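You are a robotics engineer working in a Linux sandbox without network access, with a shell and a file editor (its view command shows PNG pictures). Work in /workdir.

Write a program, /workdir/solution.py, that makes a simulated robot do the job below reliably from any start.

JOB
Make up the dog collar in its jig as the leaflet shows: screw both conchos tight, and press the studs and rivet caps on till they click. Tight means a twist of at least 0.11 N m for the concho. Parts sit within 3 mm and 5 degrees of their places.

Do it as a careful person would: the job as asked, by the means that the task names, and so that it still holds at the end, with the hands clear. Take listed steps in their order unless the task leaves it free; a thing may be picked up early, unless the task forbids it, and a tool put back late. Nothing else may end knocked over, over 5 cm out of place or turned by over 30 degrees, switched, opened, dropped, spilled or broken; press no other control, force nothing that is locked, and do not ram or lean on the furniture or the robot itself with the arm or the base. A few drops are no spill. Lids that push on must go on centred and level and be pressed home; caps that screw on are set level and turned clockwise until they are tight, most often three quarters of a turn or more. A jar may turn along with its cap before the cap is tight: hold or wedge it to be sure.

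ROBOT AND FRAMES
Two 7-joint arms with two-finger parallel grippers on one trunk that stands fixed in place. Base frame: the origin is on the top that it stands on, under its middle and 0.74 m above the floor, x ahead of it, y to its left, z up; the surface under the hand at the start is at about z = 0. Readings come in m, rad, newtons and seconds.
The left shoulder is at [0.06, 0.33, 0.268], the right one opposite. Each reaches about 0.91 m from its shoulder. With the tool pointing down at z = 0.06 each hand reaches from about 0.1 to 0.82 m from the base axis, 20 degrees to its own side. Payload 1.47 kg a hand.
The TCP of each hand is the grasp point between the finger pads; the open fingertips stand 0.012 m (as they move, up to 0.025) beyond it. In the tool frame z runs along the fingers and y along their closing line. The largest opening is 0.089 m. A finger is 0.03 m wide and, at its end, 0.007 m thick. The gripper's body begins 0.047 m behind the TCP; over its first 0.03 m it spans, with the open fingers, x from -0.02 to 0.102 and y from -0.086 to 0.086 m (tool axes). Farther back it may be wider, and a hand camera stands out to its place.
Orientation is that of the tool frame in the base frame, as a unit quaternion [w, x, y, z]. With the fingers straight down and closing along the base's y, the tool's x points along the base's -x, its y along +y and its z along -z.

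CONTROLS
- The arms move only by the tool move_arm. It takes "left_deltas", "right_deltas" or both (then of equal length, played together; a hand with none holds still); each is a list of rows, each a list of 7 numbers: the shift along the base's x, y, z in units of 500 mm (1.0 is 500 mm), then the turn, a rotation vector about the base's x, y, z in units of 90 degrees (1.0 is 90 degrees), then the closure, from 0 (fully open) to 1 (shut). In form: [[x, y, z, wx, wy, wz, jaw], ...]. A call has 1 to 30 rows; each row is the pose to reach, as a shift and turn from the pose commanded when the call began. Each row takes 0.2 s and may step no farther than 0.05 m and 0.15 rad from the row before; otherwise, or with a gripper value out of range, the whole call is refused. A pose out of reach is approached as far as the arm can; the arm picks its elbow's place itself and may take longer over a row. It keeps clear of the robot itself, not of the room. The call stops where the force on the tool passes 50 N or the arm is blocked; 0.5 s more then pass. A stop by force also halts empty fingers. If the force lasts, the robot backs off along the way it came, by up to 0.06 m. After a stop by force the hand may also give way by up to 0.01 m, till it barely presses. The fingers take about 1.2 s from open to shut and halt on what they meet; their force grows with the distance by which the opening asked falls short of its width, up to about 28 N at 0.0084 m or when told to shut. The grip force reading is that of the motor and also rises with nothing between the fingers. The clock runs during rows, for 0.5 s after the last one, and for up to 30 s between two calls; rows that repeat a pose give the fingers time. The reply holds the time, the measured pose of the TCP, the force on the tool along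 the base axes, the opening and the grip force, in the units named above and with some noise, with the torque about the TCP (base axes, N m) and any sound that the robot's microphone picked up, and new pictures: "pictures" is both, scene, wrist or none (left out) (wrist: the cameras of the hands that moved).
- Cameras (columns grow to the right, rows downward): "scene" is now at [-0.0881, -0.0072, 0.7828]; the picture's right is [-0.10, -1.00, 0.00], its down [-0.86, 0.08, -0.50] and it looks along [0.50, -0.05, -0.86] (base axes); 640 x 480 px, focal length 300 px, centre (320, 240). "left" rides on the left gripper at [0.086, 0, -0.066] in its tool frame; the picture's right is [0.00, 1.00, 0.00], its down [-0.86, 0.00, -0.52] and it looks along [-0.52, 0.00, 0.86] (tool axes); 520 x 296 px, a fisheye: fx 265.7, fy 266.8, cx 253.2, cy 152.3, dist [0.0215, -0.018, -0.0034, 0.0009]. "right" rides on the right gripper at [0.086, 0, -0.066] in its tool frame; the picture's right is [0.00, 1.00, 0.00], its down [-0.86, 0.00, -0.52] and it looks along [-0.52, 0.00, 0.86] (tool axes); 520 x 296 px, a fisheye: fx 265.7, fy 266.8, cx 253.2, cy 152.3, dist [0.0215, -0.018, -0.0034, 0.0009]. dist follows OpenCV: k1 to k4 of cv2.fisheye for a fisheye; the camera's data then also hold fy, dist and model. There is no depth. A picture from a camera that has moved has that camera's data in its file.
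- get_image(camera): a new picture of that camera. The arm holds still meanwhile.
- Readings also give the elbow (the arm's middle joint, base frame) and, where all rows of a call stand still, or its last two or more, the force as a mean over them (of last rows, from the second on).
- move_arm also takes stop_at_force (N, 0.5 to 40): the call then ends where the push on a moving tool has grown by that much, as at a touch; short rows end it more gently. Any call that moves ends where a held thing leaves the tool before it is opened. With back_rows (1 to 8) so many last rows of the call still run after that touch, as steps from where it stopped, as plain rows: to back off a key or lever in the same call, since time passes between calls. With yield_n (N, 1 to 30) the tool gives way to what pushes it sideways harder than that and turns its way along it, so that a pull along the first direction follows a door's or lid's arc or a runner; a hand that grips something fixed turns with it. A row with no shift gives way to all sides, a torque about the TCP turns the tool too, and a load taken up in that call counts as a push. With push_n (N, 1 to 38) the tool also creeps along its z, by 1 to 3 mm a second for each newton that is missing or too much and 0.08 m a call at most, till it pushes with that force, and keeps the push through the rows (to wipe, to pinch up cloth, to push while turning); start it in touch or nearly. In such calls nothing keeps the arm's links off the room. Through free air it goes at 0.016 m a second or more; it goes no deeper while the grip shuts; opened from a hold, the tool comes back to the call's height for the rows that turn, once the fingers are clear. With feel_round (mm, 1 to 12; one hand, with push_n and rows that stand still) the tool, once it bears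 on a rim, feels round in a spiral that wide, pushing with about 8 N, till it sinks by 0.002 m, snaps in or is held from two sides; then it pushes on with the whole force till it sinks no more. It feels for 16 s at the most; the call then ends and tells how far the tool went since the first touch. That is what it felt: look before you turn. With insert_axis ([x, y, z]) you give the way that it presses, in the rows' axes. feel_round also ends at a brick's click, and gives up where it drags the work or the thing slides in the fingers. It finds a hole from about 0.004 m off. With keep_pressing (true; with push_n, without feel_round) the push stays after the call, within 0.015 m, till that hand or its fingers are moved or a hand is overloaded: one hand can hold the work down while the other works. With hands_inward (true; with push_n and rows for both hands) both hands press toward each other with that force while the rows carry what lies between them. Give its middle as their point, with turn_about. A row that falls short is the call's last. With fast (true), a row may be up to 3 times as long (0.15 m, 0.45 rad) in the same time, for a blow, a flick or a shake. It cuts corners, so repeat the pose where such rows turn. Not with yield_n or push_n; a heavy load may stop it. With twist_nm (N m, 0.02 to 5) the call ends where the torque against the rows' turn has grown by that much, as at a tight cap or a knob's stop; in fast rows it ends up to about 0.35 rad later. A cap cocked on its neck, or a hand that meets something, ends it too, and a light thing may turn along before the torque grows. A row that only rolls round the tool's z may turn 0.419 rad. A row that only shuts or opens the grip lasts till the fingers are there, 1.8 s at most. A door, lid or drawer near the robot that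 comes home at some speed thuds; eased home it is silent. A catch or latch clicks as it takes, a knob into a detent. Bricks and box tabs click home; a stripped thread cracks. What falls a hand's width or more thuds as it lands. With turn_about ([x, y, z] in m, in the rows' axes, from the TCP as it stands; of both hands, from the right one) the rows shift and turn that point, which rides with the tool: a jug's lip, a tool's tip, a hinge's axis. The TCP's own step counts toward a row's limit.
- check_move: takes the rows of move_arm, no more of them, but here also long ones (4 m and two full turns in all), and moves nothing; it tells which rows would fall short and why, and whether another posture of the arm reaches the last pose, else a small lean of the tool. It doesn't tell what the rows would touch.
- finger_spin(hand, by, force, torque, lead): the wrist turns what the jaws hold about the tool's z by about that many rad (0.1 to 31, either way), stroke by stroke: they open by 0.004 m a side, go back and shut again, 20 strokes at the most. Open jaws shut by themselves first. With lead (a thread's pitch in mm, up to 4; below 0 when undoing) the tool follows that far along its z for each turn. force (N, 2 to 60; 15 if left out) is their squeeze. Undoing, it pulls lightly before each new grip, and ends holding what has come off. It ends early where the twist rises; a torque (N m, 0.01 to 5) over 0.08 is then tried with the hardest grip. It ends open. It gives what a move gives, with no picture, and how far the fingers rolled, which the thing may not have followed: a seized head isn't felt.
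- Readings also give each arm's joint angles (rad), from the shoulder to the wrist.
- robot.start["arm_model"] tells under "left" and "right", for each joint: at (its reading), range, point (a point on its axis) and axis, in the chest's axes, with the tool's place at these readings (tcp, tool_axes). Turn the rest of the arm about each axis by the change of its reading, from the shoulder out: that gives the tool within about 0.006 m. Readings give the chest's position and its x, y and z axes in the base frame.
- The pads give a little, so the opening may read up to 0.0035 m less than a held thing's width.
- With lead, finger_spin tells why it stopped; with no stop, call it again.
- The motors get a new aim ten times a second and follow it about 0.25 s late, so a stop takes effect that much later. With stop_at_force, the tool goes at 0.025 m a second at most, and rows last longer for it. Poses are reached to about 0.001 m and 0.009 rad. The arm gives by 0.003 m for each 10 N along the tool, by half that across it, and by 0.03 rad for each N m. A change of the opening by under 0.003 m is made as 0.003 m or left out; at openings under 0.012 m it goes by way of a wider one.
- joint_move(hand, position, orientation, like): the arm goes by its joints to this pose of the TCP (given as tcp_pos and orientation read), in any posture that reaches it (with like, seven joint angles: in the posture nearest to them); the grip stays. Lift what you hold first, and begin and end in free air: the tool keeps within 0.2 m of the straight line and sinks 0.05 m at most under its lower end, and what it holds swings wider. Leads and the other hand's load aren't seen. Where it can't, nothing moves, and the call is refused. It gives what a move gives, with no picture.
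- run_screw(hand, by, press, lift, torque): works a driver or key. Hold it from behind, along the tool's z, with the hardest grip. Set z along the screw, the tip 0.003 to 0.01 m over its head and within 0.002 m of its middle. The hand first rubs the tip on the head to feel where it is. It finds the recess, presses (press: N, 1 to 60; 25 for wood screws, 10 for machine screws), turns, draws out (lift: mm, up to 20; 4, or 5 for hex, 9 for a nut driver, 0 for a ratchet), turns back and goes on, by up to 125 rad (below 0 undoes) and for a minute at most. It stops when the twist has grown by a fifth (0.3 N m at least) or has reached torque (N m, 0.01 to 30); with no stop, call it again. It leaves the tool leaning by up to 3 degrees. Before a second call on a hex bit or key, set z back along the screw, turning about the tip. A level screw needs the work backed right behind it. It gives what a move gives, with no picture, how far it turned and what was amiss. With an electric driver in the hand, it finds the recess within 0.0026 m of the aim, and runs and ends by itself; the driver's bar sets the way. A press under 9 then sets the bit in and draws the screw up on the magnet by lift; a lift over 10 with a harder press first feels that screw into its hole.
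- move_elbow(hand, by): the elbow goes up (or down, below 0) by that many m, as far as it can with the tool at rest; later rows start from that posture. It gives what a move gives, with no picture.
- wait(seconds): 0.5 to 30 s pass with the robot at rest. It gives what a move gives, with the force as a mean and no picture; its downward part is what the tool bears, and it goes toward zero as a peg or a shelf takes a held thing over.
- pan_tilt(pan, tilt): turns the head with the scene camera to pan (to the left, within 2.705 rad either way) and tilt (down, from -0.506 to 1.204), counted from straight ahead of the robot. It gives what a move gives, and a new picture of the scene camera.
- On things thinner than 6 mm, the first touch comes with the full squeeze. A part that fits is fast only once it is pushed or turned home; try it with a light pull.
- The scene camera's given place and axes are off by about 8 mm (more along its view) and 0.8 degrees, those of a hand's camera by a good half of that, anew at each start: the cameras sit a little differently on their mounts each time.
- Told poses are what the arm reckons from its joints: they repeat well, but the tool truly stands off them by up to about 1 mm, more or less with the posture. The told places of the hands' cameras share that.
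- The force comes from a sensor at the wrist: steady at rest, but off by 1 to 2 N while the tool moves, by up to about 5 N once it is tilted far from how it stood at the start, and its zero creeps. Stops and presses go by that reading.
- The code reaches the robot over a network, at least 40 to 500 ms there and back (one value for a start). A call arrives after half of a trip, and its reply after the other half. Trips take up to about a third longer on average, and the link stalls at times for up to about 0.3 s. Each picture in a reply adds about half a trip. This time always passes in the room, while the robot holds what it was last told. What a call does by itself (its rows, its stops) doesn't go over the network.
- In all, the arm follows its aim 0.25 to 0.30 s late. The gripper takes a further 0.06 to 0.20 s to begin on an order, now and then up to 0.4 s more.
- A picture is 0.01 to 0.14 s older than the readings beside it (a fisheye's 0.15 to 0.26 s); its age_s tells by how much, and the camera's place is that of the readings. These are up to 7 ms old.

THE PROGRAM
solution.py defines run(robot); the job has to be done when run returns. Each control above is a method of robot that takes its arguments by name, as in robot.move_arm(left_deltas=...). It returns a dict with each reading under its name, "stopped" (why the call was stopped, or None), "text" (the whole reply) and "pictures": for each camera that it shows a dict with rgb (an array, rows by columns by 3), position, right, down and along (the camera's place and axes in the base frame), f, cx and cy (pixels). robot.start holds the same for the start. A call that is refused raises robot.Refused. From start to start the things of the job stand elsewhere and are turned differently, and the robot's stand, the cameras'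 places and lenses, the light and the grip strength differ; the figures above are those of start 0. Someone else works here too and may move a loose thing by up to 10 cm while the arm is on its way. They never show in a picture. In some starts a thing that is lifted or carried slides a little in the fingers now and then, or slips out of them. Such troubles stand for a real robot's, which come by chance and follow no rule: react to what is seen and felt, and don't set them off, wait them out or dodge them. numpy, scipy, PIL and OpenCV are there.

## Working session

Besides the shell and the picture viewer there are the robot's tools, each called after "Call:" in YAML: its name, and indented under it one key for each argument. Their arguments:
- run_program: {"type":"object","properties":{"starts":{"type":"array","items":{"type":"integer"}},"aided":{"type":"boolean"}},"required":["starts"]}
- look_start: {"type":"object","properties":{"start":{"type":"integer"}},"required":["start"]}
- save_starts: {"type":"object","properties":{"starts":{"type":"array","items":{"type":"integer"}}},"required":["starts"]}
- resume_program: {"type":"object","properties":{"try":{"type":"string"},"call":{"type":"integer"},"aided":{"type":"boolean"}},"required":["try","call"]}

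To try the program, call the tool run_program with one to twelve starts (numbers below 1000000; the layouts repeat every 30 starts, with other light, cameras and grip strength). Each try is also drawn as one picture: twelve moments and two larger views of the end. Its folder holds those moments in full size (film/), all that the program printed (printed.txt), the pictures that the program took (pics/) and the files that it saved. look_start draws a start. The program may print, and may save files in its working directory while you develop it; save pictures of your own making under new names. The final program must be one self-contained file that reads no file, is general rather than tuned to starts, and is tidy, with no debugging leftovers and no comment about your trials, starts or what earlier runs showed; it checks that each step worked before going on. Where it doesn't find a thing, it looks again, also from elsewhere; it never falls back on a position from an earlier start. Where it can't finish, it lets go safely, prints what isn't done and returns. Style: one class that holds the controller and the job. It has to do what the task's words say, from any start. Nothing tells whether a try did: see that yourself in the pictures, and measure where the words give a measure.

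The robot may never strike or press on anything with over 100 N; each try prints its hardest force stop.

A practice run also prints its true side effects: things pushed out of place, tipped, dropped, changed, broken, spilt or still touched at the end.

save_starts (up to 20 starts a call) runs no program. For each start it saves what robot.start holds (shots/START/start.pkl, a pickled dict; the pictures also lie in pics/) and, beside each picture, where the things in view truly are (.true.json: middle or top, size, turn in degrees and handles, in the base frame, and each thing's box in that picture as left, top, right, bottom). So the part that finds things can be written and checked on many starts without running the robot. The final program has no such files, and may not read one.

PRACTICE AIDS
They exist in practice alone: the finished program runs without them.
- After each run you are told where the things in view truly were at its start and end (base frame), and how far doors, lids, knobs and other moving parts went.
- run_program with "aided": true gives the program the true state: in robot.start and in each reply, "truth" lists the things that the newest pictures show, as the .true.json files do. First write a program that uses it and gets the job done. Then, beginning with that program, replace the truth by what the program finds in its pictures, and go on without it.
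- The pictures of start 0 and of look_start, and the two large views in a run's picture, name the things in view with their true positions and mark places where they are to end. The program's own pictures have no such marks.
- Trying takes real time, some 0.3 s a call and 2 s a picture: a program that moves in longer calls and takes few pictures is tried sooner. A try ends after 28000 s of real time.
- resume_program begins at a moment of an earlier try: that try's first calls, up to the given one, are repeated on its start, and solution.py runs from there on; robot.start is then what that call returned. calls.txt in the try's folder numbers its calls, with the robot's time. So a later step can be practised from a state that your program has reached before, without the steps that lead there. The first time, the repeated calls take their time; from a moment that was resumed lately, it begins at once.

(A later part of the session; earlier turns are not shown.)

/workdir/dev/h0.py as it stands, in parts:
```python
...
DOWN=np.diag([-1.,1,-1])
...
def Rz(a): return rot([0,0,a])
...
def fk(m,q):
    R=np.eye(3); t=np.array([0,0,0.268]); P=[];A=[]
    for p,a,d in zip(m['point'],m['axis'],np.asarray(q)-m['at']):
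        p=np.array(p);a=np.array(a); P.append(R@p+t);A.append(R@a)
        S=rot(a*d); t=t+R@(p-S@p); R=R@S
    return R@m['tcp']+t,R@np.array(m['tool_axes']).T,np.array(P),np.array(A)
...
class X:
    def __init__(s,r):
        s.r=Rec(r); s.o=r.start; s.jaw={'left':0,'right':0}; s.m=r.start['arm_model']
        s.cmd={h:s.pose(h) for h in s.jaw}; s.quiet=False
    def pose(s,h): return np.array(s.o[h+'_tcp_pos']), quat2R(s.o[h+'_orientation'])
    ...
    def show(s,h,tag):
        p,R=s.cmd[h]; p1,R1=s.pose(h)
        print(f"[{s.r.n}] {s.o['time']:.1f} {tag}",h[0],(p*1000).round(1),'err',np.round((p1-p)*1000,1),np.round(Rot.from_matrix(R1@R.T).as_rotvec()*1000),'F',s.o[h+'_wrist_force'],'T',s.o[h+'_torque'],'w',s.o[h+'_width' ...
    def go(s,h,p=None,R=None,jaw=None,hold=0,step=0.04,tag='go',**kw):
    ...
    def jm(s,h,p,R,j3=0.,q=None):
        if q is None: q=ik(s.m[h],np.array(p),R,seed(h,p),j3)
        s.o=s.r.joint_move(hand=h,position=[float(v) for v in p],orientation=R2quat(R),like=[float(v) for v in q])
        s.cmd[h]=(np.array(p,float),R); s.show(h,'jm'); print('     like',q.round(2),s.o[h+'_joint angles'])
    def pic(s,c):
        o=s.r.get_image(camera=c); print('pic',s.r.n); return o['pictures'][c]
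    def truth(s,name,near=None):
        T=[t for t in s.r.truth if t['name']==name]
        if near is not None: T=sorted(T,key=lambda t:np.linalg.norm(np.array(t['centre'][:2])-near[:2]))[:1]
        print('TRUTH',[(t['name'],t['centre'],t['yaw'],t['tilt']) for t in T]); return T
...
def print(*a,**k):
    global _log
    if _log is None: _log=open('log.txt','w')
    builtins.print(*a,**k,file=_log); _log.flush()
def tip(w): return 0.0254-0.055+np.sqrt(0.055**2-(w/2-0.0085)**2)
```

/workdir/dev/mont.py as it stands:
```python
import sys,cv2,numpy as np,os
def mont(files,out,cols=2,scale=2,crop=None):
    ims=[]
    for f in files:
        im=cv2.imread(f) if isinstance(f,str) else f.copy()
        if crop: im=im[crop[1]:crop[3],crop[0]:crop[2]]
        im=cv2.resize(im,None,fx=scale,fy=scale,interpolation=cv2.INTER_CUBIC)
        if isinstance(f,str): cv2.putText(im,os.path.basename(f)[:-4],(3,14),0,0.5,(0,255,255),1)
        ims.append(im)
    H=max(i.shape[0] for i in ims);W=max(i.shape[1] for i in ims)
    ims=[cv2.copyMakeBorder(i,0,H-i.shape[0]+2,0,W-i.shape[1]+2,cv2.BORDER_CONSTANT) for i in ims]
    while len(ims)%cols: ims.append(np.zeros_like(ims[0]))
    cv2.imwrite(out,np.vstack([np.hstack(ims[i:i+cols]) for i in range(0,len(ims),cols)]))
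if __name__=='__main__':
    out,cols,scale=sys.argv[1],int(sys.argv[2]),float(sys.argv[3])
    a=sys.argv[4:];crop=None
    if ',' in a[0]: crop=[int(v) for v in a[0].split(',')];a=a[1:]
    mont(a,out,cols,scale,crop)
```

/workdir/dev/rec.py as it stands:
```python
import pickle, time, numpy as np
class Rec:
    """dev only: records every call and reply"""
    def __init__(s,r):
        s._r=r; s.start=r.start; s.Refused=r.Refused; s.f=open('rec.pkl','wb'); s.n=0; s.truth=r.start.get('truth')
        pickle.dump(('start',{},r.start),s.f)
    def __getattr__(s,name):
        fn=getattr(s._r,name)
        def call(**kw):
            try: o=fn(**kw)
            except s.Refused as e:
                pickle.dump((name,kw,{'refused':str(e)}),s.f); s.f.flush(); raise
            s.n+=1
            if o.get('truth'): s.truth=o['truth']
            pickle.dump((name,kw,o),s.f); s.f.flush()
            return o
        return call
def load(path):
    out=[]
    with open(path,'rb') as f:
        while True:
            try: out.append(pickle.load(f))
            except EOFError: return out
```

View /workdir/view/a.png

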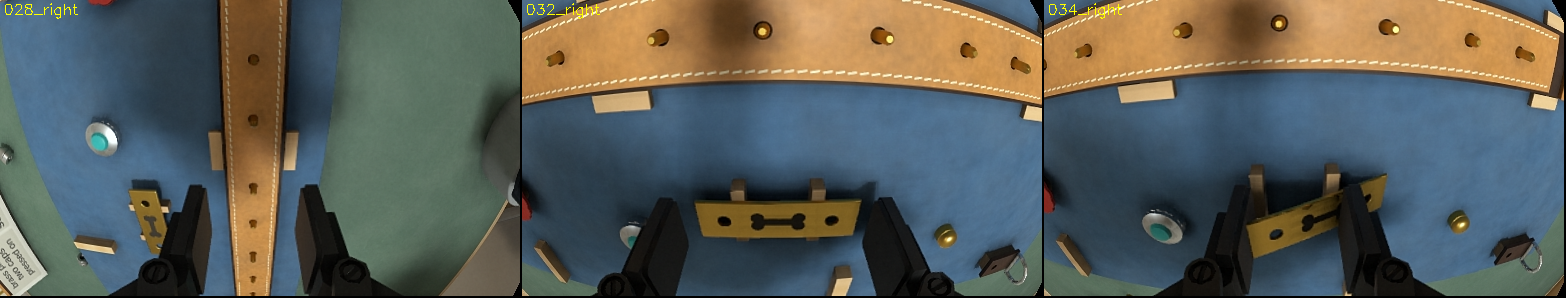

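```bash
cd /workdir; tail -3 runs/007_start18/calls.txt | cut -c1-200; python - <<'E'
import re
s=open('dev/h0.py').read()
s=s.replace("s.m=r.start['arm_model']","s.m=r.start.get('arm_model') or pickle.load(open('/workdir/shots/0/start.pkl','rb'))['arm_model']")
s+='''
def call(x,h,name,**kw):
    x.o=getattr(x.r,name)(**kw); x.cmd[h]=x.pose(h); x.show(h,name); print('    q7',x.o[h+'_joint angles'][6])
'''
open('dev/h0.py','w').write(s)
E
cat > solution.py <<'E'
import sys; sys.path.insert(0,'/workdir/dev')
from h0 import *
from h0 import print
def run(robot):
    x=X(robot)
    c=np.array([0.28,-0.055,0])
    h='right'; Z=np.array([0,0,1.]); XY=np.array([1,1,0.])
    def post(y): return c+[-0.07,0.012+y,0]
    def pick(P,zt,w,R):
        P=np.array(P)
        x.jm(h,P*XY+Z*0.14,R)
        x.go(h,P*XY+Z*(zt+tip(w)),jaw=min(w+0.012,0.089),hold=1)
        x.go(h,jaw=0,hold=2)
        x.go(h,P*XY+Z*0.075)
    def down(Q,z0,w,fmax,dz=0.001,n=30):
        x.go(h,Q+Z*0.075); x.go(h,Q+Z*(z0+tip(w)),hold=1); x.pic(h)
        for k in range(1,n):
            x.go(h,Q+Z*(z0+tip(w)-k*dz),hold=2,tag='down')
            if abs(x.o[h+'_wrist_force'][2])>fmax or 'heard' in x.o['text']: break
    # concho
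    pick([0.332,-0.317,0],0.013,0.025,DOWN); Q=post(-0.096)
    down(Q,0.032,0.025,2.5); x.truth('concho',Q)
    for k in range(3):
        p,R=x.cmd[h]; x.go(h,R=Rz(-1.2)@R,push_n=4,twist_nm=0.08,hold=2,tag='twist'); print('q7',x.o[h+'_joint angles'][6]); x.truth('concho',Q)
        if x.o['stopped']: break
    x.pic(h)
    for k in range(2):
        call(x,h,'finger_spin',hand=h,by=9.0,force=20,torque=0.14,lead=0.7); x.jaw[h]=1-x.o[h+'_width']/0.089; x.truth('concho',Q); x.pic(h)
    x.go(h,jaw=0.035,hold=1); x.go(h,Q+Z*0.09)
    # stud by push_n
    pick([0.288,-0.27,0],0.013,0.014,DOWN); Q=post(-0.166)
    down(Q,0.029,0.014,2.5); x.truth('cone stud',Q)
    for f in (10,16,22,28,34):
        x.go(h,push_n=f,hold=4,tag=f'push{f}'); x.truth('cone stud',Q)
        if 'heard' in x.o['text']: break
    x.pic(h); x.go(h,jaw=0.024,hold=1); x.go(h,Q+Z*0.09); x.pic(h); x.truth('cone stud',Q)
    # stud by top press
    pick([0.413,0.084,0],0.001,0.014,DOWN); Q=post(0.134)
    down(Q,0.029,0.014,2.5); x.truth('cone stud',Q)
    x.go(h,jaw=0.024,hold=1); x.go(h,Q+Z*0.08); x.pic(h); x.go(h,jaw=0,hold=1); x.truth('cone stud',Q)
    down(Q,0.045,0,36,0.0015); x.go(h,Q+Z*0.09,jaw=0.03); x.pic(h); x.truth('cone stud',Q)
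    # cap
    pick([0.326,-0.101,0],0.013,0.013,DOWN); Q=post(-0.024)
    down(Q,0.031,0.013,2.5); x.truth('rivet cap',Q)
    x.go(h,push_n=30,hold=4,tag='push30'); x.truth('rivet cap',Q)
    x.go(h,jaw=0.024,hold=1); x.go(h,Q+Z*0.09); x.pic(h); x.truth('rivet cap',Q)
E
```

```text
98 122.0 s get_image
99 125.0 s move_arm
100 125.2 s get_image
```

Call:
resume_program:
  try: "007_start18"
  call: 99
  aided: true

```text
start 18: the program ran to its end; ended at 350 s after 104 calls; force stops 0; side effects: none; picture: runs/008_start18/film.png
truly, at the start (base frame, m): tan face strap middle [0.363, -0.055, 0.024], turned -90.0 degrees; brass collar plate middle [0.288, 0.02, 0.022], turned -90.0 degrees; red rosette middle [0.288, -0.155, 0.023], turned -90.0 degrees; red rosette middle [0.288, -0.215, 0.023], turned -90.0 degrees; lead ring tab middle [0.361, 0.207, 0.036], turned -90.0 degrees; rivet cap middle [0.439, 0.156, 0.006], turned 66.0 degrees; rivet cap middle [0.326, -0.101, 0.018], turned -84.0 degrees; concho middle [0.418, -0.132, 0.007], turned -46.0 degrees; concho middle [0.332, -0.317, 0.019], turned -166.0 degrees; cone stud middle [0.32, 0.239, 0.019], turned -18.0 degrees; cone stud middle [0.413, 0.084, 0.009], turned -8.0 degrees; cone stud middle [0.315, -0.045, 0.019], turned 160.0 degrees; cone stud middle [0.288, -0.27, 0.021], turned 90.0 degrees; cone stud middle [0.259, -0.279, 0.019], turned -15.0 degrees; cone stud middle [0.412, -0.272, 0.007], turned 142.0 degrees; collar leaflet middle [0.556, -0.001, 0.133], turned -90.0 degrees
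truly, at the end (base frame, m): tan face strap middle [0.205, -0.039, 0.018], turned -90.0 degrees; brass collar plate middle [0.206, -0.039, 0.021], turned -90.0 degrees; red rosette middle [0.206, 0.057, 0.021], turned -86.0 degrees; red rosette middle [0.205, -0.134, 0.021], turned -86.0 degrees; lead ring tab middle [0.205, 0.137, 0.034], turned -82.0 degrees; rivet cap middle [0.439, 0.156, 0.006], turned 66.0 degrees; rivet cap middle [0.206, -0.062, 0.029], turned -76.0 degrees; concho middle [0.418, -0.132, 0.007], turned -46.0 degrees; concho middle [0.205, -0.134, 0.03], turned -134.0 degrees; cone stud middle [0.318, 0.243, 0.019], turned 72.0 degrees; cone stud middle [0.233, 0.054, 0.018], turned 145.0 degrees; cone stud middle [0.307, -0.04, 0.018], turned 161.0 degrees; cone stud middle [0.234, -0.209, 0.018], turned 152.0 degrees; cone stud middle [0.257, -0.273, 0.018], turned 27.0 degrees; cone stud middle [0.412, -0.272, 0.007], turned 142.0 degrees; collar strap middle [0.206, -0.047, 0.02], turned -90.0 degrees
```

```bash
cd /workdir; grep -v "^pic\|like" runs/008_start18/log.txt | cut -c1-330 | grep -v " go r" | sed 's/ err / /; s/\[ */[/g; s/  */ /g'
```

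```text
[1] 132.9 jm r [332. -317. 140.] [-0.5 0.2 -0.4] [4. -2. 0.] F [0.2, 0.1, 0.0] T [-0.02, 0.03, 0.0] w 0.0296 0.0 
[8] 142.2 down r [210. -139. 56.3] [-0.4 0. -0.2] [0. 0. 0.] F [0.0, 0.1, -0.2] T [-0.02, -0.01, 0.01] w 0.0249 27.5 
[9] 143.6 down r [210. -139. 55.3] [-0.4 0. -0.3] [0. 0. 0.] F [0.3, 0.1, 0.1] T [0.01, 0.02, 0.01] w 0.0249 27.8 
[10] 144.9 down r [210. -139. 54.3] [-0.1 0.3 0.2] [2. -2. 0.] F [0.9, 0.7, 1.3] T [0.03, -0.01, 0.0] w 0.0249 27.6 
[11] 146.2 down r [210. -139. 53.3] [0.1 0.3 1.1] [2. -2. 0.] F [1.0, 2.2, 2.5] T [0.07, -0.03, -0.02] w 0.0249 27.9 
[12] 147.5 down r [210. -139. 52.3] [0.8 0.8 -0.1] [-2. -4. 0.] F [1.5, 4.0, -1.3] T [-0.12, -0.08, -0.06] w 0.0249 27.8 
[13] 148.9 down r [210. -139. 51.3] [0.8 0.8 0.8] [-2. -4. 0.] F [2.4, 2.9, 1.7] T [-0.15, -0.04, -0.03] w 0.0249 27.5 
[14] 150.2 down r [210. -139. 50.3] [0.8 0.8 1.8] [-2. -2. 0.] F [1.6, 1.7, 4.9] T [-0.14, 0.0, -0.02] w 0.0249 27.9 
TRUTH [('concho', [0.197, -0.138, 0.032], -165.0, 0)]
[15] 151.6 twist r [210. -139. 50.3] [0.6 -1.8 1.7] [-5. 4. 998.] F [1.2, 2.0, 0.2] T [0.03, -0.02, -0.01] w 0.0249 27.6 stopped in row 4 (right hand): the torque grew by the amount asked; the commanded pose is now the measured one ['stopped in row 4 (right hand): the torque grew by the amount asked; the commanded 
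q7 -2.185
TRUTH [('concho', [0.197, -0.138, 0.032], -176.0, 0)]
[17] 201.9 finger_spin r [204.7 -134.2 53. ] [0. 0. 0.] [0. 0. 0.] F [0.0, 0.0, -0.5] T [0.01, 0.0, 0.0] w 0.0369 0.1 ['fingers rolled: 9.006', 'strokes: 6']
 q7 -2.414
TRUTH [('concho', [0.205, -0.134, 0.031], 22.0, 0)]
[19] 233.5 finger_spin r [204.5 -134.4 51.8] [0. 0. 0.] [0. 0. 0.] F [0.3, 0.1, -0.2] T [-0.01, 0.04, 0.01] w 0.038 0.0 ['fingers rolled: 9.006', 'strokes: 4']
 q7 0.059
TRUTH [('concho', [0.205, -0.134, 0.03], -134.0, 0)]
[23] 240.6 jm r [288. -270. 140.] [-0.3 -0.1 -0.2] [6. 2. -2.] F [0.2, 0.2, -0.2] T [-0.02, 0.02, 0.01] w 0.0348 0.1 
[30] 250.5 down r [210. -209. 53.4] [-0.3 -0.4 0. ] [0. 0. 0.] F [0.1, 0.1, -0.3] T [-0.01, 0.01, 0.01] w 0.0141 28.1 
[31] 251.9 down r [210. -209. 52.4] [-0.2 0. -0.1] [0. 0. 0.] F [0.0, 0.4, -0.3] T [-0.06, 0.0, 0.01] w 0.0141 27.9 
[32] 253.2 down r [210. -209. 51.4] [-0. 0. 0.7] [0. 0. 0.] F [0.0, 0.1, 2.6] T [-0.02, 0.02, 0.01] w 0.0141 28.6 
TRUTH [('cone stud', [0.206, -0.209, 0.035], 90.0, 0)]
[33] 255.0 push10 r [210. -209. 51.4] [0.3 0.3 0.6] [2. 2. 0.] F [-1.6, -1.3, 10.4] T [-0.03, 0.11, 0.03] w 0.0141 27.6 
TRUTH [('cone stud', [0.207, -0.209, 0.034], 90.0, 0)]
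[34] 256.7 push16 r [210.3 -208.7 52. ] [1.7 0.2 -1.3] [-0. -2. -2.] F [0.4, -1.4, 14.1] T [-0.06, 0.13, 0.01] w 0.0141 27.9 
TRUTH [('cone stud', [0.209, -0.208, 0.034], 90.0, 10)]
[35] 258.4 push22 r [212. -208.5 50.7] [1.3 0.4 -5.5] [4. -4. -0.] F [1.6, -0.3, 17.0] T [-0.01, 0.02, 0.0] w 0.0141 27.6 
TRUTH [('cone stud', [0.213, -0.208, 0.031], 86.0, 39)]
[36] 260.2 push28 r [213.3 -208.1 45.2] [0.1 0.4 -0.8] [-4. 2. -0.] F [-0.9, -3.1, 29.2] T [-0.11, 0.11, 0.04] w 0.0141 27.9 
TRUTH [('cone stud', [0.213, -0.208, 0.031], 85.0, 38)]
[37] 261.9 push34 r [213.4 -207.7 44.4] [0.1 0. -0.1] [4. -0. 0.] F [-1.4, -0.3, 32.2] T [-0.11, 0.16, 0.05] w 0.0137 27.9 
TRUTH [('cone stud', [0.213, -0.208, 0.031], 85.0, 38)]
TRUTH [('cone stud', [0.234, -0.209, 0.018], 152.0, 119)]
[42] 269.6 jm r [413. 84. 140.] [0. -0.8 0. ] [0. -2. -2.] F [-0.1, 0.5, -0.2] T [-0.07, -0.02, 0.01] w 0.0239 0.0 
[49] 279.7 down r [210. 91. 53.4] [-0.3 0.2 -0.2] [0. -2. -2.] F [0.0, 0.3, 0.0] T [-0.04, -0.01, 0.01] w 0.0141 27.6 
[50] 281.0 down r [210. 91. 52.4] [-0.1 -0. -0.2] [0. -2. -2.] F [0.3, 0.7, -0.2] T [-0.1, 0.03, 0.01] w 0.0141 27.7 
[51] 282.4 down r [210. 91. 51.4] [-0. 0.2 0.5] [0. -2. -2.] F [0.2, 0.1, 2.2] T [-0.03, 0.03, 0.01] w 0.0141 27.9 
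[52] 283.7 down r [210. 91. 50.4] [-0. 0.2 1.5] [0. -2. -2.] F [-0.2, -1.2, 5.3] T [-0.06, 0.06, 0.02] w 0.0141 28.2 
TRUTH [('cone stud', [0.209, 0.092, 0.035], -8.0, 0)]
TRUTH [('cone stud', [0.22, 0.084, 0.026], 59.0, 90)]
[60] 292.3 down r [210. 91. 68.2] [0.2 -0.3 0.4] [-2. -2. -2.] F [0.4, 0.4, 0.4] T [-0.06, 0.06, 0.0] w 0.0 22.3 
[61] 293.6 down r [210. 91. 66.7] [0.5 -0.1 -0.5] [-2. -2. -2.] F [0.1, 0.6, 0.2] T [-0.09, 0.0, 0.01] w 0.0 22.2 
[62] 294.9 down r [210. 91. 65.2] [0.3 -0.1 0.1] [-2. -2. -2.] F [-0.1, 0.1, -0.1] T [-0.01, -0.02, 0.01] w 0.0 22.4 
[63] 296.3 down r [210. 91. 63.7] [0.4 -0.2 0.6] [-2. -2. -2.] F [-0.2, 0.1, 0.1] T [0.0, -0.04, 0.01] w 0.0 22.4 
[64] 297.6 down r [210. 91. 62.2] [0.6 0.3 -0.3] [-2. -2. -2.] F [0.2, 0.5, 0.3] T [-0.07, 0.02, 0.01] w 0.0 22.7 
[65] 299.0 down r [210. 91. 60.7] [0.6 0.1 0.1] [-2. -2. -2.] F [0.4, 0.2, 0.3] T [-0.03, 0.06, 0.01] w 0.0 22.8 
[66] 300.3 down r [210. 91. 59.2] [0.4 -0. -0.3] [-2. -2. -2.] F [0.1, 0.0, 0.3] T [0.01, 0.0, 0.01] w 0.0 23.0 
[67] 301.6 down r [210. 91. 57.7] [0.4 0.3 0.3] [-2. -2. -2.] F [0.2, 0.0, 0.3] T [0.01, 0.03, 0.01] w 0.0 22.1 
[68] 303.0 down r [210. 91. 56.2] [0.2 0.4 0.9] [0. -2. -2.] F [0.6, 1.0, 2.9] T [-0.05, 0.05, 0.01] w 0.0 22.2 
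[69] 304.3 down r [210. 91. 54.7] [0.4 1.2 2.2] [0. -4. -2.] F [0.3, 0.9, 4.1] T [-0.07, 0.01, 0.02] w 0.0 22.2 
[70] 305.6 down r [210. 91. 53.2] [0.8 2.3 3.6] [4. -6. 0.] F [0.4, 0.8, 7.1] T [0.01, 0.01, 0.04] w 0.0 21.9 
[71] 307.0 down r [210. 91. 51.7] [0.6 2.1 5.1] [6. -6. -4.] F [1.0, 1.1, 8.8] T [-0.02, -0.01, -0.01] w 0.0 22.3 
[72] 308.4 down r [210. 91. 50.2] [1.1 2.6 6.5] [6. -6. -2.] F [0.5, -0.7, 12.7] T [-0.06, 0.0, 0.03] w 0.0 22.8 
[73] 309.7 down r [210. 91. 48.7] [1.2 2.7 8. ] [6. -6. -2.] F [0.1, -1.4, 14.8] T [-0.12, -0.01, 0.02] w 0.0 22.2 
[74] 311.0 down r [210. 91. 47.2] [1.3 2.8 9.5] [6. -6. -2.] F [-0.2, -2.4, 17.1] T [-0.14, 0.02, 0.03] w 0.0 22.7 
[75] 312.4 down r [210. 91. 45.7] [1.6 5. 11.3] [10. -6. -4.] F [-0.4, -0.1, 19.8] T [-0.1, 0.01, -0.02] w 0.0 22.5 
[76] 313.7 down r [210. 91. 44.2] [1.6 6.2 12.5] [14. -8. -2.] F [-0.9, 1.2, 22.0] T [-0.09, 0.0, -0.02] w 0.0 22.4 
[77] 315.0 down r [210. 91. 42.7] [1.7 8.4 13.8] [20. -10. -2.] F [-0.5, 4.6, 21.4] T [0.01, -0.01, -0.01] w 0.0 22.7 
[78] 316.4 down r [210. 91. 41.2] [1.6 9.9 15. ] [24. -10. -2.] F [0.1, 7.2, 21.4] T [0.03, 0.01, 0.0] w 0.0 22.2 
[79] 317.7 down r [210. 91. 39.7] [1.7 11.8 15.5] [30. -12. 0.] F [0.3, 10.0, 20.6] T [0.09, -0.02, 0.03] w 0.0 22.4 
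[80] 319.1 down r [210. 91. 38.2] [1.6 11.9 16.9] [30. -14. 0.] F [-0.5, 7.7, 24.6] T [0.0, -0.04, 0.02] w 0.0 22.4 
[81] 320.4 down r [210. 91. 36.7] [1.4 12.5 17.9] [32. -12. 2.] F [-1.8, 8.6, 25.8] T [0.05, 0.04, 0.0] w 0.0 22.3 
[82] 321.8 down r [210. 91. 35.2] [1.5 12.9 18.4] [32. -12. 2.] F [-1.8, 8.7, 27.4] T [-0.04, 0.03, 0.02] w 0.0 22.5 
[83] 323.1 down r [210. 91. 33.7] [2.1 12.4 17.8] [30. -14. 2.] F [-0.1, 8.4, 26.3] T [0.03, -0.01, 0.06] w 0.0 22.7 
[84] 324.4 down r [210. 91. 32.2] [2.3 13.1 18.6] [32. -16. 2.] F [0.2, 9.7, 26.3] T [0.02, -0.01, 0.04] w 0.0 22.2 
[85] 325.8 down r [210. 91. 30.7] [2.3 13.1 20. ] [32. -16. 2.] F [-0.6, 8.9, 29.5] T [-0.04, 0.0, 0.03] w 0.0 22.2 
[86] 327.1 down r [210. 91. 29.2] [2.4 13.3 21.4] [32. -16. 2.] F [-1.2, 7.0, 33.8] T [-0.14, 0.02, 0.02] w 0.0 22.5 
[87] 328.5 down r [210. 91. 27.7] [2.4 13.5 22.9] [30. -16. 2.] F [-1.7, 5.8, 36.3] T [-0.21, 0.01, 0.01] w 0.0 22.5 
TRUTH [('cone stud', [0.233, 0.054, 0.018], 145.0, 119)]
[90] 331.6 jm r [326. -101. 140.] [0.4 -0.4 0.4] [2. 0. 4.] F [0.5, 0.4, 0.2] T [-0.07, 0.07, 0.01] w 0.03 0.0 
[97] 340.4 down r [210. -67. 55.4] [0.2 0. -0.2] [0. 0. 0.] F [0.2, 0.1, -0.1] T [-0.01, 0.02, 0.01] w 0.0127 28.1 
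[98] 341.8 down r [210. -67. 54.4] [0.1 0. -0.4] [-2. 0. 0.] F [0.3, 0.5, 0.0] T [-0.07, 0.04, 0.01] w 0.0127 28.1 
[99] 343.1 down r [210. -67. 53.4] [0.3 0.2 0.2] [0. 0. 0.] F [0.4, 0.6, 1.4] T [-0.04, 0.04, 0.01] w 0.0127 28.3 
[100] 344.5 down r [210. -67. 52.4] [0.3 0.2 1.2] [0. 0. 2.] F [0.0, 0.0, 2.9] T [-0.06, 0.05, 0.01] w 0.0127 27.8 
TRUTH [('rivet cap', [0.206, -0.066, 0.033], -83.0, 1)]
[101] 346.2 push30 r [210. -67. 52.4] [2.5 2.5 -6.5] [4. 0. 0.] F [-1.6, -6.8, 29.3] T [-0.19, 0.22, 0.05] w 0.0127 28.2 
TRUTH [('rivet cap', [0.208, -0.064, 0.033], -68.0, 9)]
TRUTH [('rivet cap', [0.206, -0.062, 0.029], -76.0, 0)]
```

```bash
cd /workdir; cat > dev/trace.py <<'E'
import sys; sys.path.insert(0,'/workdir/dev')
from rec import load
import numpy as np
L=load(sys.argv[1]+'/rec.pkl'); a,b=int(sys.argv[2]),int(sys.argv[3]); h=sys.argv[4] if len(sys.argv)>4 else 'right'
last=None
for i,(n,kw,o) in enumerate(L):
    if not(a<=i<=b) or h+'_tcp_pos' not in o: continue
    p=np.array(o[h+'_tcp_pos'])
    T=[t for t in o.get('truth') or [] if t['name'] not in('collar strap','collar board','collar leaflet')]
    if not T: continue
    t=min(T,key=lambda t:np.linalg.norm(np.array(t['centre'])-p+[0,0,0.018]))
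    s=f"{t['name'][:8]} {np.round((np.array(t['centre'])-p)*1000,1)} yaw {t['yaw']} tilt {t['tilt']} w {o[h+'_width']}"
    print(i,n[:6],(p*1000).round(1),s)
E
python dev/trace.py runs/008_start18 2 10;python dev/trace.py runs/008_start18 24 31; python dev/trace.py runs/008_start18 43 50; python dev/trace.py runs/008_start18 91 98; python dev/mont.py view/a.png 3 1 $(ls runs/008_start18/pics/*right.png | sed -n '1p;2p;3p;4p;5p;6p;9p;12p;13p')
```

```text
2 move_a [ 331.9 -317.3   38.7] concho [-13.9  -0.7 -19.7] yaw -167.0 tilt 0 w 0.0365
3 move_a [ 331.9 -317.3   38.8] concho [-13.9   0.3 -19.8] yaw -167.0 tilt 0 w 0.0249
4 move_a [ 331.8 -316.9   75.1] concho [-14.8  -0.1 -20.1] yaw -167.0 tilt 0 w 0.0249
5 move_a [ 209.4 -139.1   75.4] concho [-14.4   0.1 -20.4] yaw -167.0 tilt 0 w 0.0249
6 move_a [ 209.5 -139.1   56.8] concho [-14.5   0.1 -19.8] yaw -167.0 tilt 0 w 0.0249
8 move_a [ 209.6 -139.    56.1] concho [-14.6   0.  -20.1] yaw -167.0 tilt 0 w 0.0249
9 move_a [ 209.6 -139.    55. ] concho [-14.6   0.  -20. ] yaw -167.0 tilt 0 w 0.0249
10 move_a [ 209.9 -138.7   54.5] concho [-13.9   0.7 -19.5] yaw -167.0 tilt 0 w 0.0249
24 move_a [ 287.3 -270.1   38.7] cone stu [ -3.3   4.1 -17.7] yaw 90.0 tilt 0 w 0.0256
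25 move_a [ 287.3 -270.1   38.7] cone stu [ -4.3   0.1 -17.7] yaw 90.0 tilt 0 w 0.0141
26 move_a [ 287.7 -270.3   74.7] cone stu [ -3.7   0.3 -17.7] yaw 90.0 tilt 0 w 0.0141
27 move_a [ 209.6 -208.7   74.6] cone stu [ -3.6  -0.3 -17.6] yaw 90.0 tilt 0 w 0.0141
28 move_a [ 209.3 -209.5   54.8] cone stu [ -3.3   0.5 -17.8] yaw 90.0 tilt 0 w 0.0141
30 move_a [ 209.7 -209.4   53.4] cone stu [ -3.7   0.4 -17.4] yaw 90.0 tilt 0 w 0.0141
31 move_a [ 209.8 -209.    52.3] cone stu [ -3.8   0.  -17.3] yaw 90.0 tilt 0 w 0.0141
43 move_a [413.1  84.1  26.5] cone stu [ -0.1  -0.1 -17.5] yaw -8.0 tilt 0 w 0.0268
44 move_a [413.1  84.1  26.5] cone stu [ -0.1  -0.1 -17.5] yaw -8.0 tilt 0 w 0.0141
45 move_a [413.4  83.4  74.7] cone stu [ -0.4   0.6 -17.7] yaw -8.0 tilt 0 w 0.0141
46 move_a [210.3  90.9  75. ] cone stu [ -0.3   0.1 -18. ] yaw -8.0 tilt 0 w 0.0141
47 move_a [209.8  90.9  54.1] cone stu [ -0.8   0.1 -17.1] yaw -8.0 tilt 0 w 0.0141
49 move_a [209.7  91.2  53.2] cone stu [ -0.7  -0.2 -17.2] yaw -8.0 tilt 0 w 0.0141
50 move_a [209.9  91.   52.2] cone stu [ -0.9   0.  -17.2] yaw -8.0 tilt 0 w 0.0141
91 move_a [ 326.2 -100.9   38.2] rivet ca [ -4.2   3.9 -20.2] yaw -85.0 tilt 0 w 0.0249
92 move_a [ 326.1 -101.    38.2] rivet ca [ -4.1   0.  -20.2] yaw -83.0 tilt 0 w 0.0127
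93 move_a [ 326.  -101.1   74.4] rivet ca [ -4.    0.1 -20.4] yaw -83.0 tilt 0 w 0.0127
94 move_a [209.6 -67.7  74.8] rivet ca [ -3.6   0.7 -20.8] yaw -83.0 tilt 0 w 0.0127
95 move_a [210.1 -67.2  56.1] rivet ca [ -4.1   0.2 -20.1] yaw -83.0 tilt 0 w 0.0127
97 move_a [210.2 -67.   55.2] rivet ca [ -4.2   0.  -20.2] yaw -83.0 tilt 0 w 0.0127
98 move_a [210.1 -67.   54. ] rivet ca [ -4.1   0.  -20. ] yaw -83.0 tilt 0 w 0.0127
```

View /workdir/view/a.png

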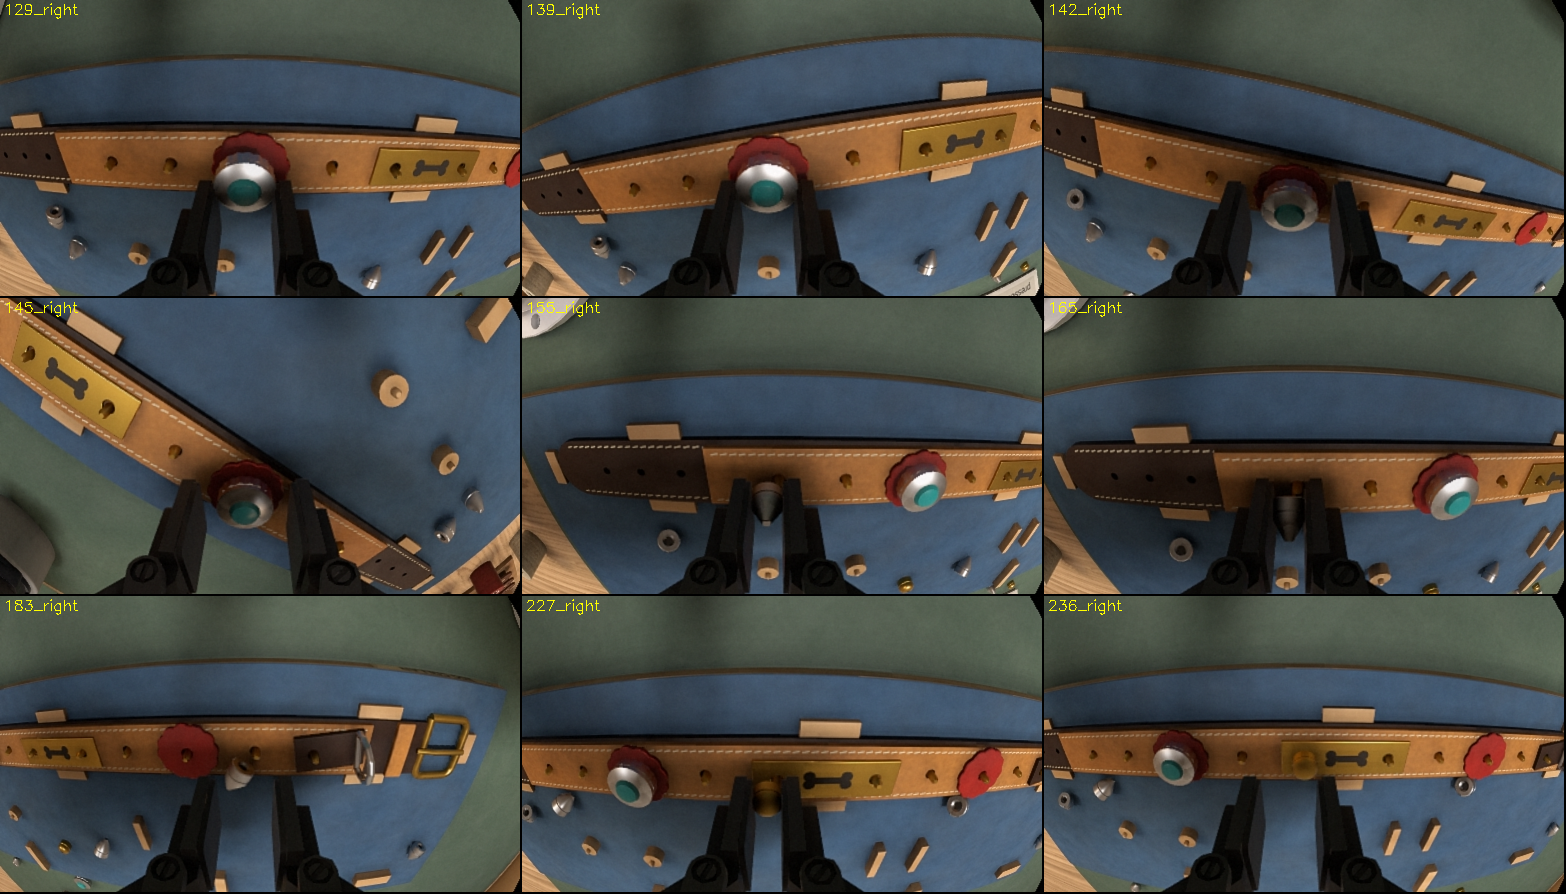

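```bash
cd /workdir; python - <<'E'
import sys; sys.path.insert(0,'dev')
from rec import load
L=load('runs/008_start18/rec.pkl')
last=None
for i,(n,kw,o) in enumerate(L):
    s=[(t['name'][:8],t['centre'][:2],t['yaw']) for t in o.get('truth') or [] if t['name'] in('tan face strap','collar strap','collar board','lead ring tab')]
    if s!=last: print(i,n,o.get('time'),s)
    last=s
print(L[0][2].keys()); print(L[1][2]['text'])
E
head -c 1500 runs/008_start18/printed.txt; sed -n '95,104p' runs/008_start18/calls.txt
```

```text
0 start 125.0 [('tan face', [0.21, -0.042], -90.0), ('lead rin', [0.21, 0.133], -90.0), ('collar s', [0.21, -0.052], -90.0)]
1 joint_move 132.9 [('tan face', [0.198, -0.04], -91.0), ('lead rin', [0.201, 0.135], -87.0)]
5 move_arm 139.4 [('tan face', [0.198, -0.04], -91.0), ('lead rin', [0.201, 0.135], -87.0), ('collar s', [0.199, -0.05], -91.0)]
12 move_arm 147.5 [('tan face', [0.199, -0.042], -91.0), ('lead rin', [0.201, 0.133], -83.0), ('collar s', [0.199, -0.051], -91.0)]
17 finger_spin 201.9 [('tan face', [0.205, -0.039], -90.0), ('lead rin', [0.205, 0.137], -82.0), ('collar s', [0.206, -0.047], -90.0)]
19 finger_spin 233.5 [('tan face', [0.205, -0.039], -90.0), ('lead rin', [0.205, 0.137], -82.0), ('collar s', [0.206, -0.047], -91.0)]
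23 joint_move 240.6 [('tan face', [0.205, -0.039], -90.0), ('lead rin', [0.205, 0.137], -82.0)]
27 move_arm 247.8 [('tan face', [0.205, -0.039], -90.0), ('lead rin', [0.205, 0.137], -82.0), ('collar s', [0.206, -0.047], -91.0)]
34 move_arm 256.7 [('tan face', [0.205, -0.038], -90.0), ('lead rin', [0.205, 0.137], -82.0), ('collar s', [0.206, -0.047], -90.0)]
35 move_arm 258.4 [('tan face', [0.205, -0.038], -90.0), ('lead rin', [0.205, 0.137], -82.0), ('collar s', [0.206, -0.047], -91.0)]
37 move_arm 261.9 [('tan face', [0.205, -0.038], -90.0), ('lead rin', [0.205, 0.137], -82.0), ('collar s', [0.206, -0.047], -90.0)]
39 move_arm 264.6 [('tan face', [0.205, -0.039], -90.0), ('lead rin', [0.205, 0.137], -82.0), ('collar s', [0.206, -0.047], -91.0)]
42 joint_move 269.6 [('tan face', [0.205, -0.039], -90.0), ('lead rin', [0.205, 0.137], -82.0)]
46 move_arm 276.9 [('tan face', [0.205, -0.039], -90.0), ('lead rin', [0.205, 0.137], -82.0), ('collar s', [0.206, -0.047], -91.0)]
82 move_arm 321.8 [('tan face', [0.205, -0.039], -90.0), ('lead rin', [0.205, 0.137], -82.0), ('collar s', [0.206, -0.047], -90.0)]
87 move_arm 328.5 [('tan face', [0.205, -0.039], -90.0), ('lead rin', [0.205, 0.136], -82.0), ('collar s', [0.206, -0.047], -90.0)]
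90 joint_move 331.6 [('tan face', [0.205, -0.039], -90.0), ('lead rin', [0.205, 0.136], -82.0), ('collar b', [0.276, -0.051], -90.0)]
94 move_arm 337.6 [('tan face', [0.205, -0.039], -90.0), ('lead rin', [0.205, 0.136], -82.0), ('collar s', [0.206, -0.047], -90.0)]
101 move_arm 346.2 [('tan face', [0.205, -0.039], -90.0), ('lead rin', [0.205, 0.137], -82.0), ('collar s', [0.206, -0.047], -90.0)]
dict_keys(['stopped', 'text', 'time', 'left_tcp_pos', 'left_orientation', 'left_wrist_force', 'left_torque', 'left_width', 'left_gripper_force', 'left_joint angles', 'left_elbow', 'right_tcp_pos', 'right_orientation', 'right_wrist_force', 'right_torque', 'right_width', 'right_gripper_force', 'right_joint angles', 'right_elbow', 'right hand out of reach, approached as far as the arm can', "right joints allow a turn about the tool's z of", 'chest position', 'chest axes', 'head pan, tilt', 'truth', 'pictures', 'arm_model'])
time: 132.9
left_tcp_pos: [0.2198, 0.5201, 0.2498]
left_orientation: [0.0, 0.249, 0.969, 0.0]
left_wrist_force: [0.2, 0.1, 0.4]
left_torque: [0.0, 0.02, 0.01]
left_width: 0.0887
left_gripper_force: 0.1
left_joint angles: [-0.88, -0.82, 0.007, 2.641, 0.003, 1.321, 1.763]
left_elbow: [-0.054, 0.192, 0.506]
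right_tcp_pos: [0.3315, -0.3168, 0.1396]
right_orientation: [0.001, 0.0, 1.0, 0.002]
right_wrist_force: [0.2, 0.1, 0.0]
right_torque: [-0.02, 0.03, 0.0]
right_width: 0.0296
right_gripper_force: 0.0
right_joint angles: [0.115, -0.595, -0.072, 2.841, -0.049, 0.892, -3.056]
right_elbow: [-0.0599, -0.3482, 0.5402]
chest position: [-0.0002, 0.0001, 0.268]
chest axes: [[1.0, 0.0, 0.0], [0.0, 1.0, 0.0], [0.0, 0.0, 1.0]]
head pan, tilt: [-0.096, 1.052]
95 119.2 s get_image
96 120.6 s move_arm
97 121.8 s move_arm
98 122.0 s get_image
99 125.0 s move_arm
100 132.9 s joint_move
101 134.4 s move_arm
102 136.4 s move_arm
103 137.3 s move_arm
104 139.4 s move_arm
```

View /workdir/runs/008_start18/film.png

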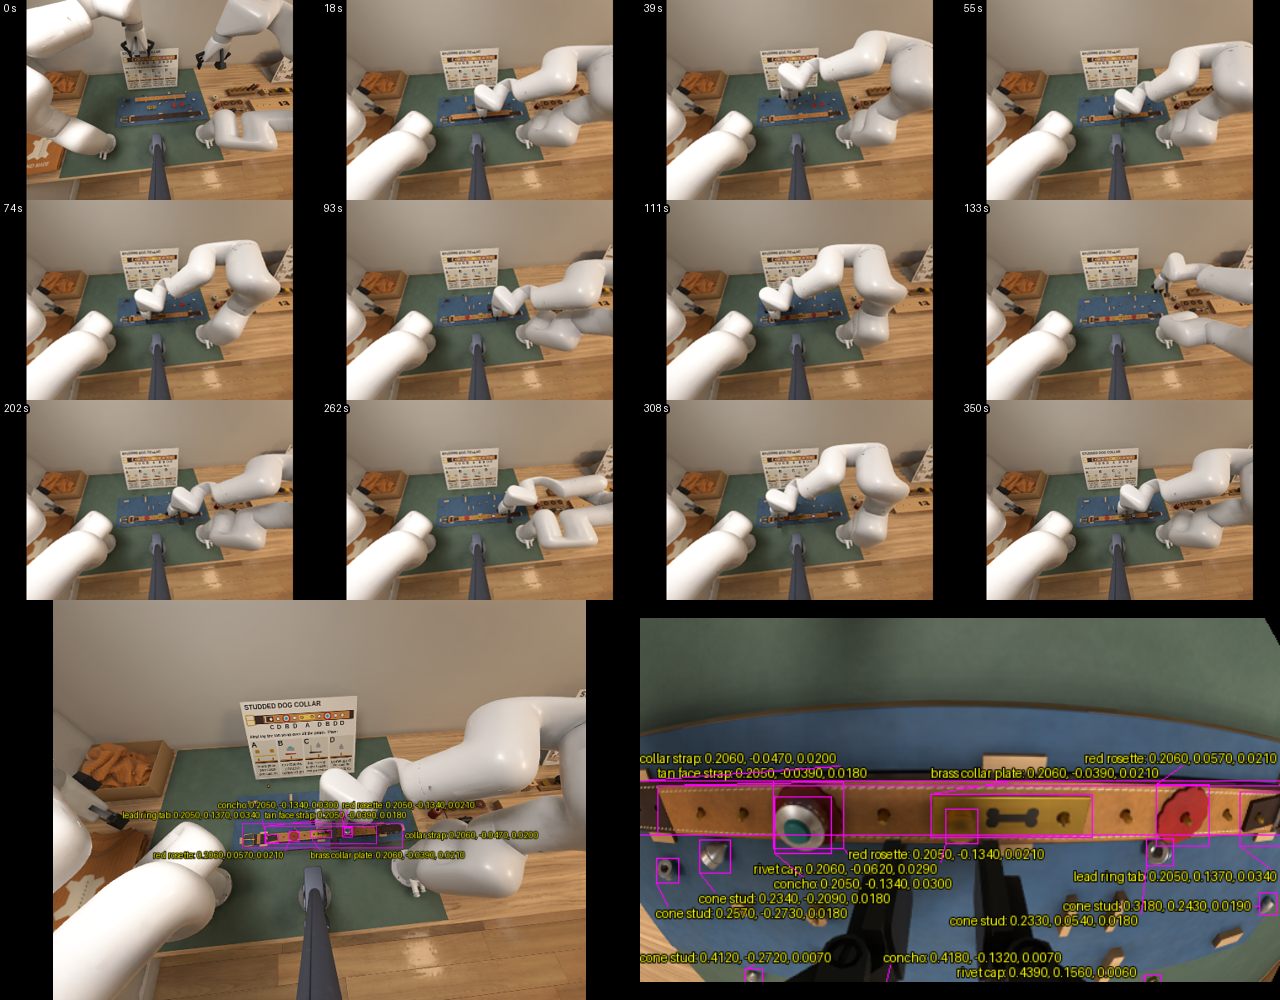

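```bash
cd /workdir; python - <<'E'
import sys; sys.path.insert(0,'dev')
from h0 import *
import builtins
print=builtins.print
from rec import load
L=load('runs/008_start18/rec.pkl')
m=L[0][2]['arm_model']['right']
print(m)
qa=np.array(L[0][2]['right_joint angles']); qb=np.array(L[1][2]['right_joint angles']); print(qa,qb)
for s in np.linspace(0,1,9):
    t,R,P,A=fk(m,qa+(qb-qa)*s); print(round(s,2),t,'z',R[:,2],'cam',t+R@[0.1,0,-0.047],'elb',P[3],'wr',P[5])
E
```

```text
{'at': [1.27252, -0.97215, -0.66165, 2.21203, -0.5428, 1.75737, -2.39477], 'range': [[-3.05433, 3.05433], [-2.02458, 2.05949], [-3.05433, 3.05433], [-0.05236, 3.15905], [-3.05433, 3.05433], [-1.65806, 3.10669], [-3.05433, 3.05433]], 'point': [[0.06, -0.33, 0.0], [0.06, -0.33, 0.0], [-0.0111, -0.5613, 0.1652], [0.0266, -0.5485, 0.1994], [0.2916, -0.3574, 0.328], [0.2916, -0.3574, 0.328], [0.3473, -0.3057, 0.231]], 'axis': [[0.0, 0.0, 1.0], [-0.9558, 0.2939, 0.0], [-0.2428, -0.7896, 0.5636], [-0.6523, 0.5629, 0.5076], [0.7206, 0.6682, 0.1851], [-0.6799, 0.7333, 0.0], [-0.0002, -0.0002, -1.0]], 'slides': [False, False, False, False, False, False, False], 'tcp': [0.3473, -0.3058, 0.0812], 'tool_axes': [[-1.0, -0.0008, 0.0002], [-0.0008, 1.0, -0.0002], [-0.0002, -0.0002, -1.0]]}
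[ 2.749  1.389 -1.84   2.512  1.255  1.574  3.06 ] [ 0.115 -0.595 -0.072  2.841 -0.049  0.892 -3.056]
0.0 [ 0.2098 -0.0124  0.1156] z [ 0.0031  0.0087 -1.    ] cam [ 0.114  -0.0416  0.1621] elb [-0.1846 -0.1739  0.3347] wr [ 0.1347 -0.0304  0.362 ]
0.12 [ 0.243  -0.1201  0.049 ] z [-0.2548 -0.1665 -0.9526] cam [ 0.1885 -0.1807  0.1236] elb [-0.1045 -0.1153  0.3923] wr [ 0.2324 -0.0731  0.3028]
0.25 [ 0.218  -0.1951  0.0125] z [-0.5208 -0.191  -0.8321] cam [ 0.2345 -0.282   0.0787] elb [-0.0113 -0.1013  0.4447] wr [ 0.2822 -0.1293  0.2539]
0.38 [ 0.181  -0.2258  0.0029] z [-0.6984 -0.1238 -0.7049] cam [ 0.2576 -0.3053  0.0077] elb [ 0.0712 -0.132   0.49  ] wr [ 0.2995 -0.1754  0.2268]
0.5 [ 0.1637 -0.227   0.0108] z [-0.7662 -0.0308 -0.6419] cam [ 0.2635 -0.2413 -0.0344] elb [ 0.1221 -0.196   0.5265] wr [ 0.3043 -0.2077  0.2266]
0.62 [ 0.1778 -0.2205  0.0281] z [-0.7306  0.06   -0.6802] cam [ 0.2644 -0.1544  0.0099] elb [ 0.1285 -0.2727  0.552 ] wr [ 0.3063 -0.2353  0.2515]
0.75 [ 0.2206 -0.2256  0.0527] z [-0.5834  0.1318 -0.8014] cam [ 0.2505 -0.1328  0.1048] elb [ 0.0899 -0.3369  0.5641] wr [ 0.3029 -0.2663  0.294 ]
0.88 [ 0.279  -0.2562  0.0883] z [-0.3206  0.1357 -0.9375] cam [ 0.226  -0.197   0.1651] elb [ 0.0193 -0.3662  0.5607] wr [ 0.2864 -0.2992  0.3428]
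1.0 [ 0.3317 -0.317   0.1397] z [ 0.0029  0.0024 -1.    ] cam [ 0.2315 -0.3171  0.1864] elb [-0.0596 -0.3477  0.5401] wr [ 0.2552 -0.324   0.3862]
```

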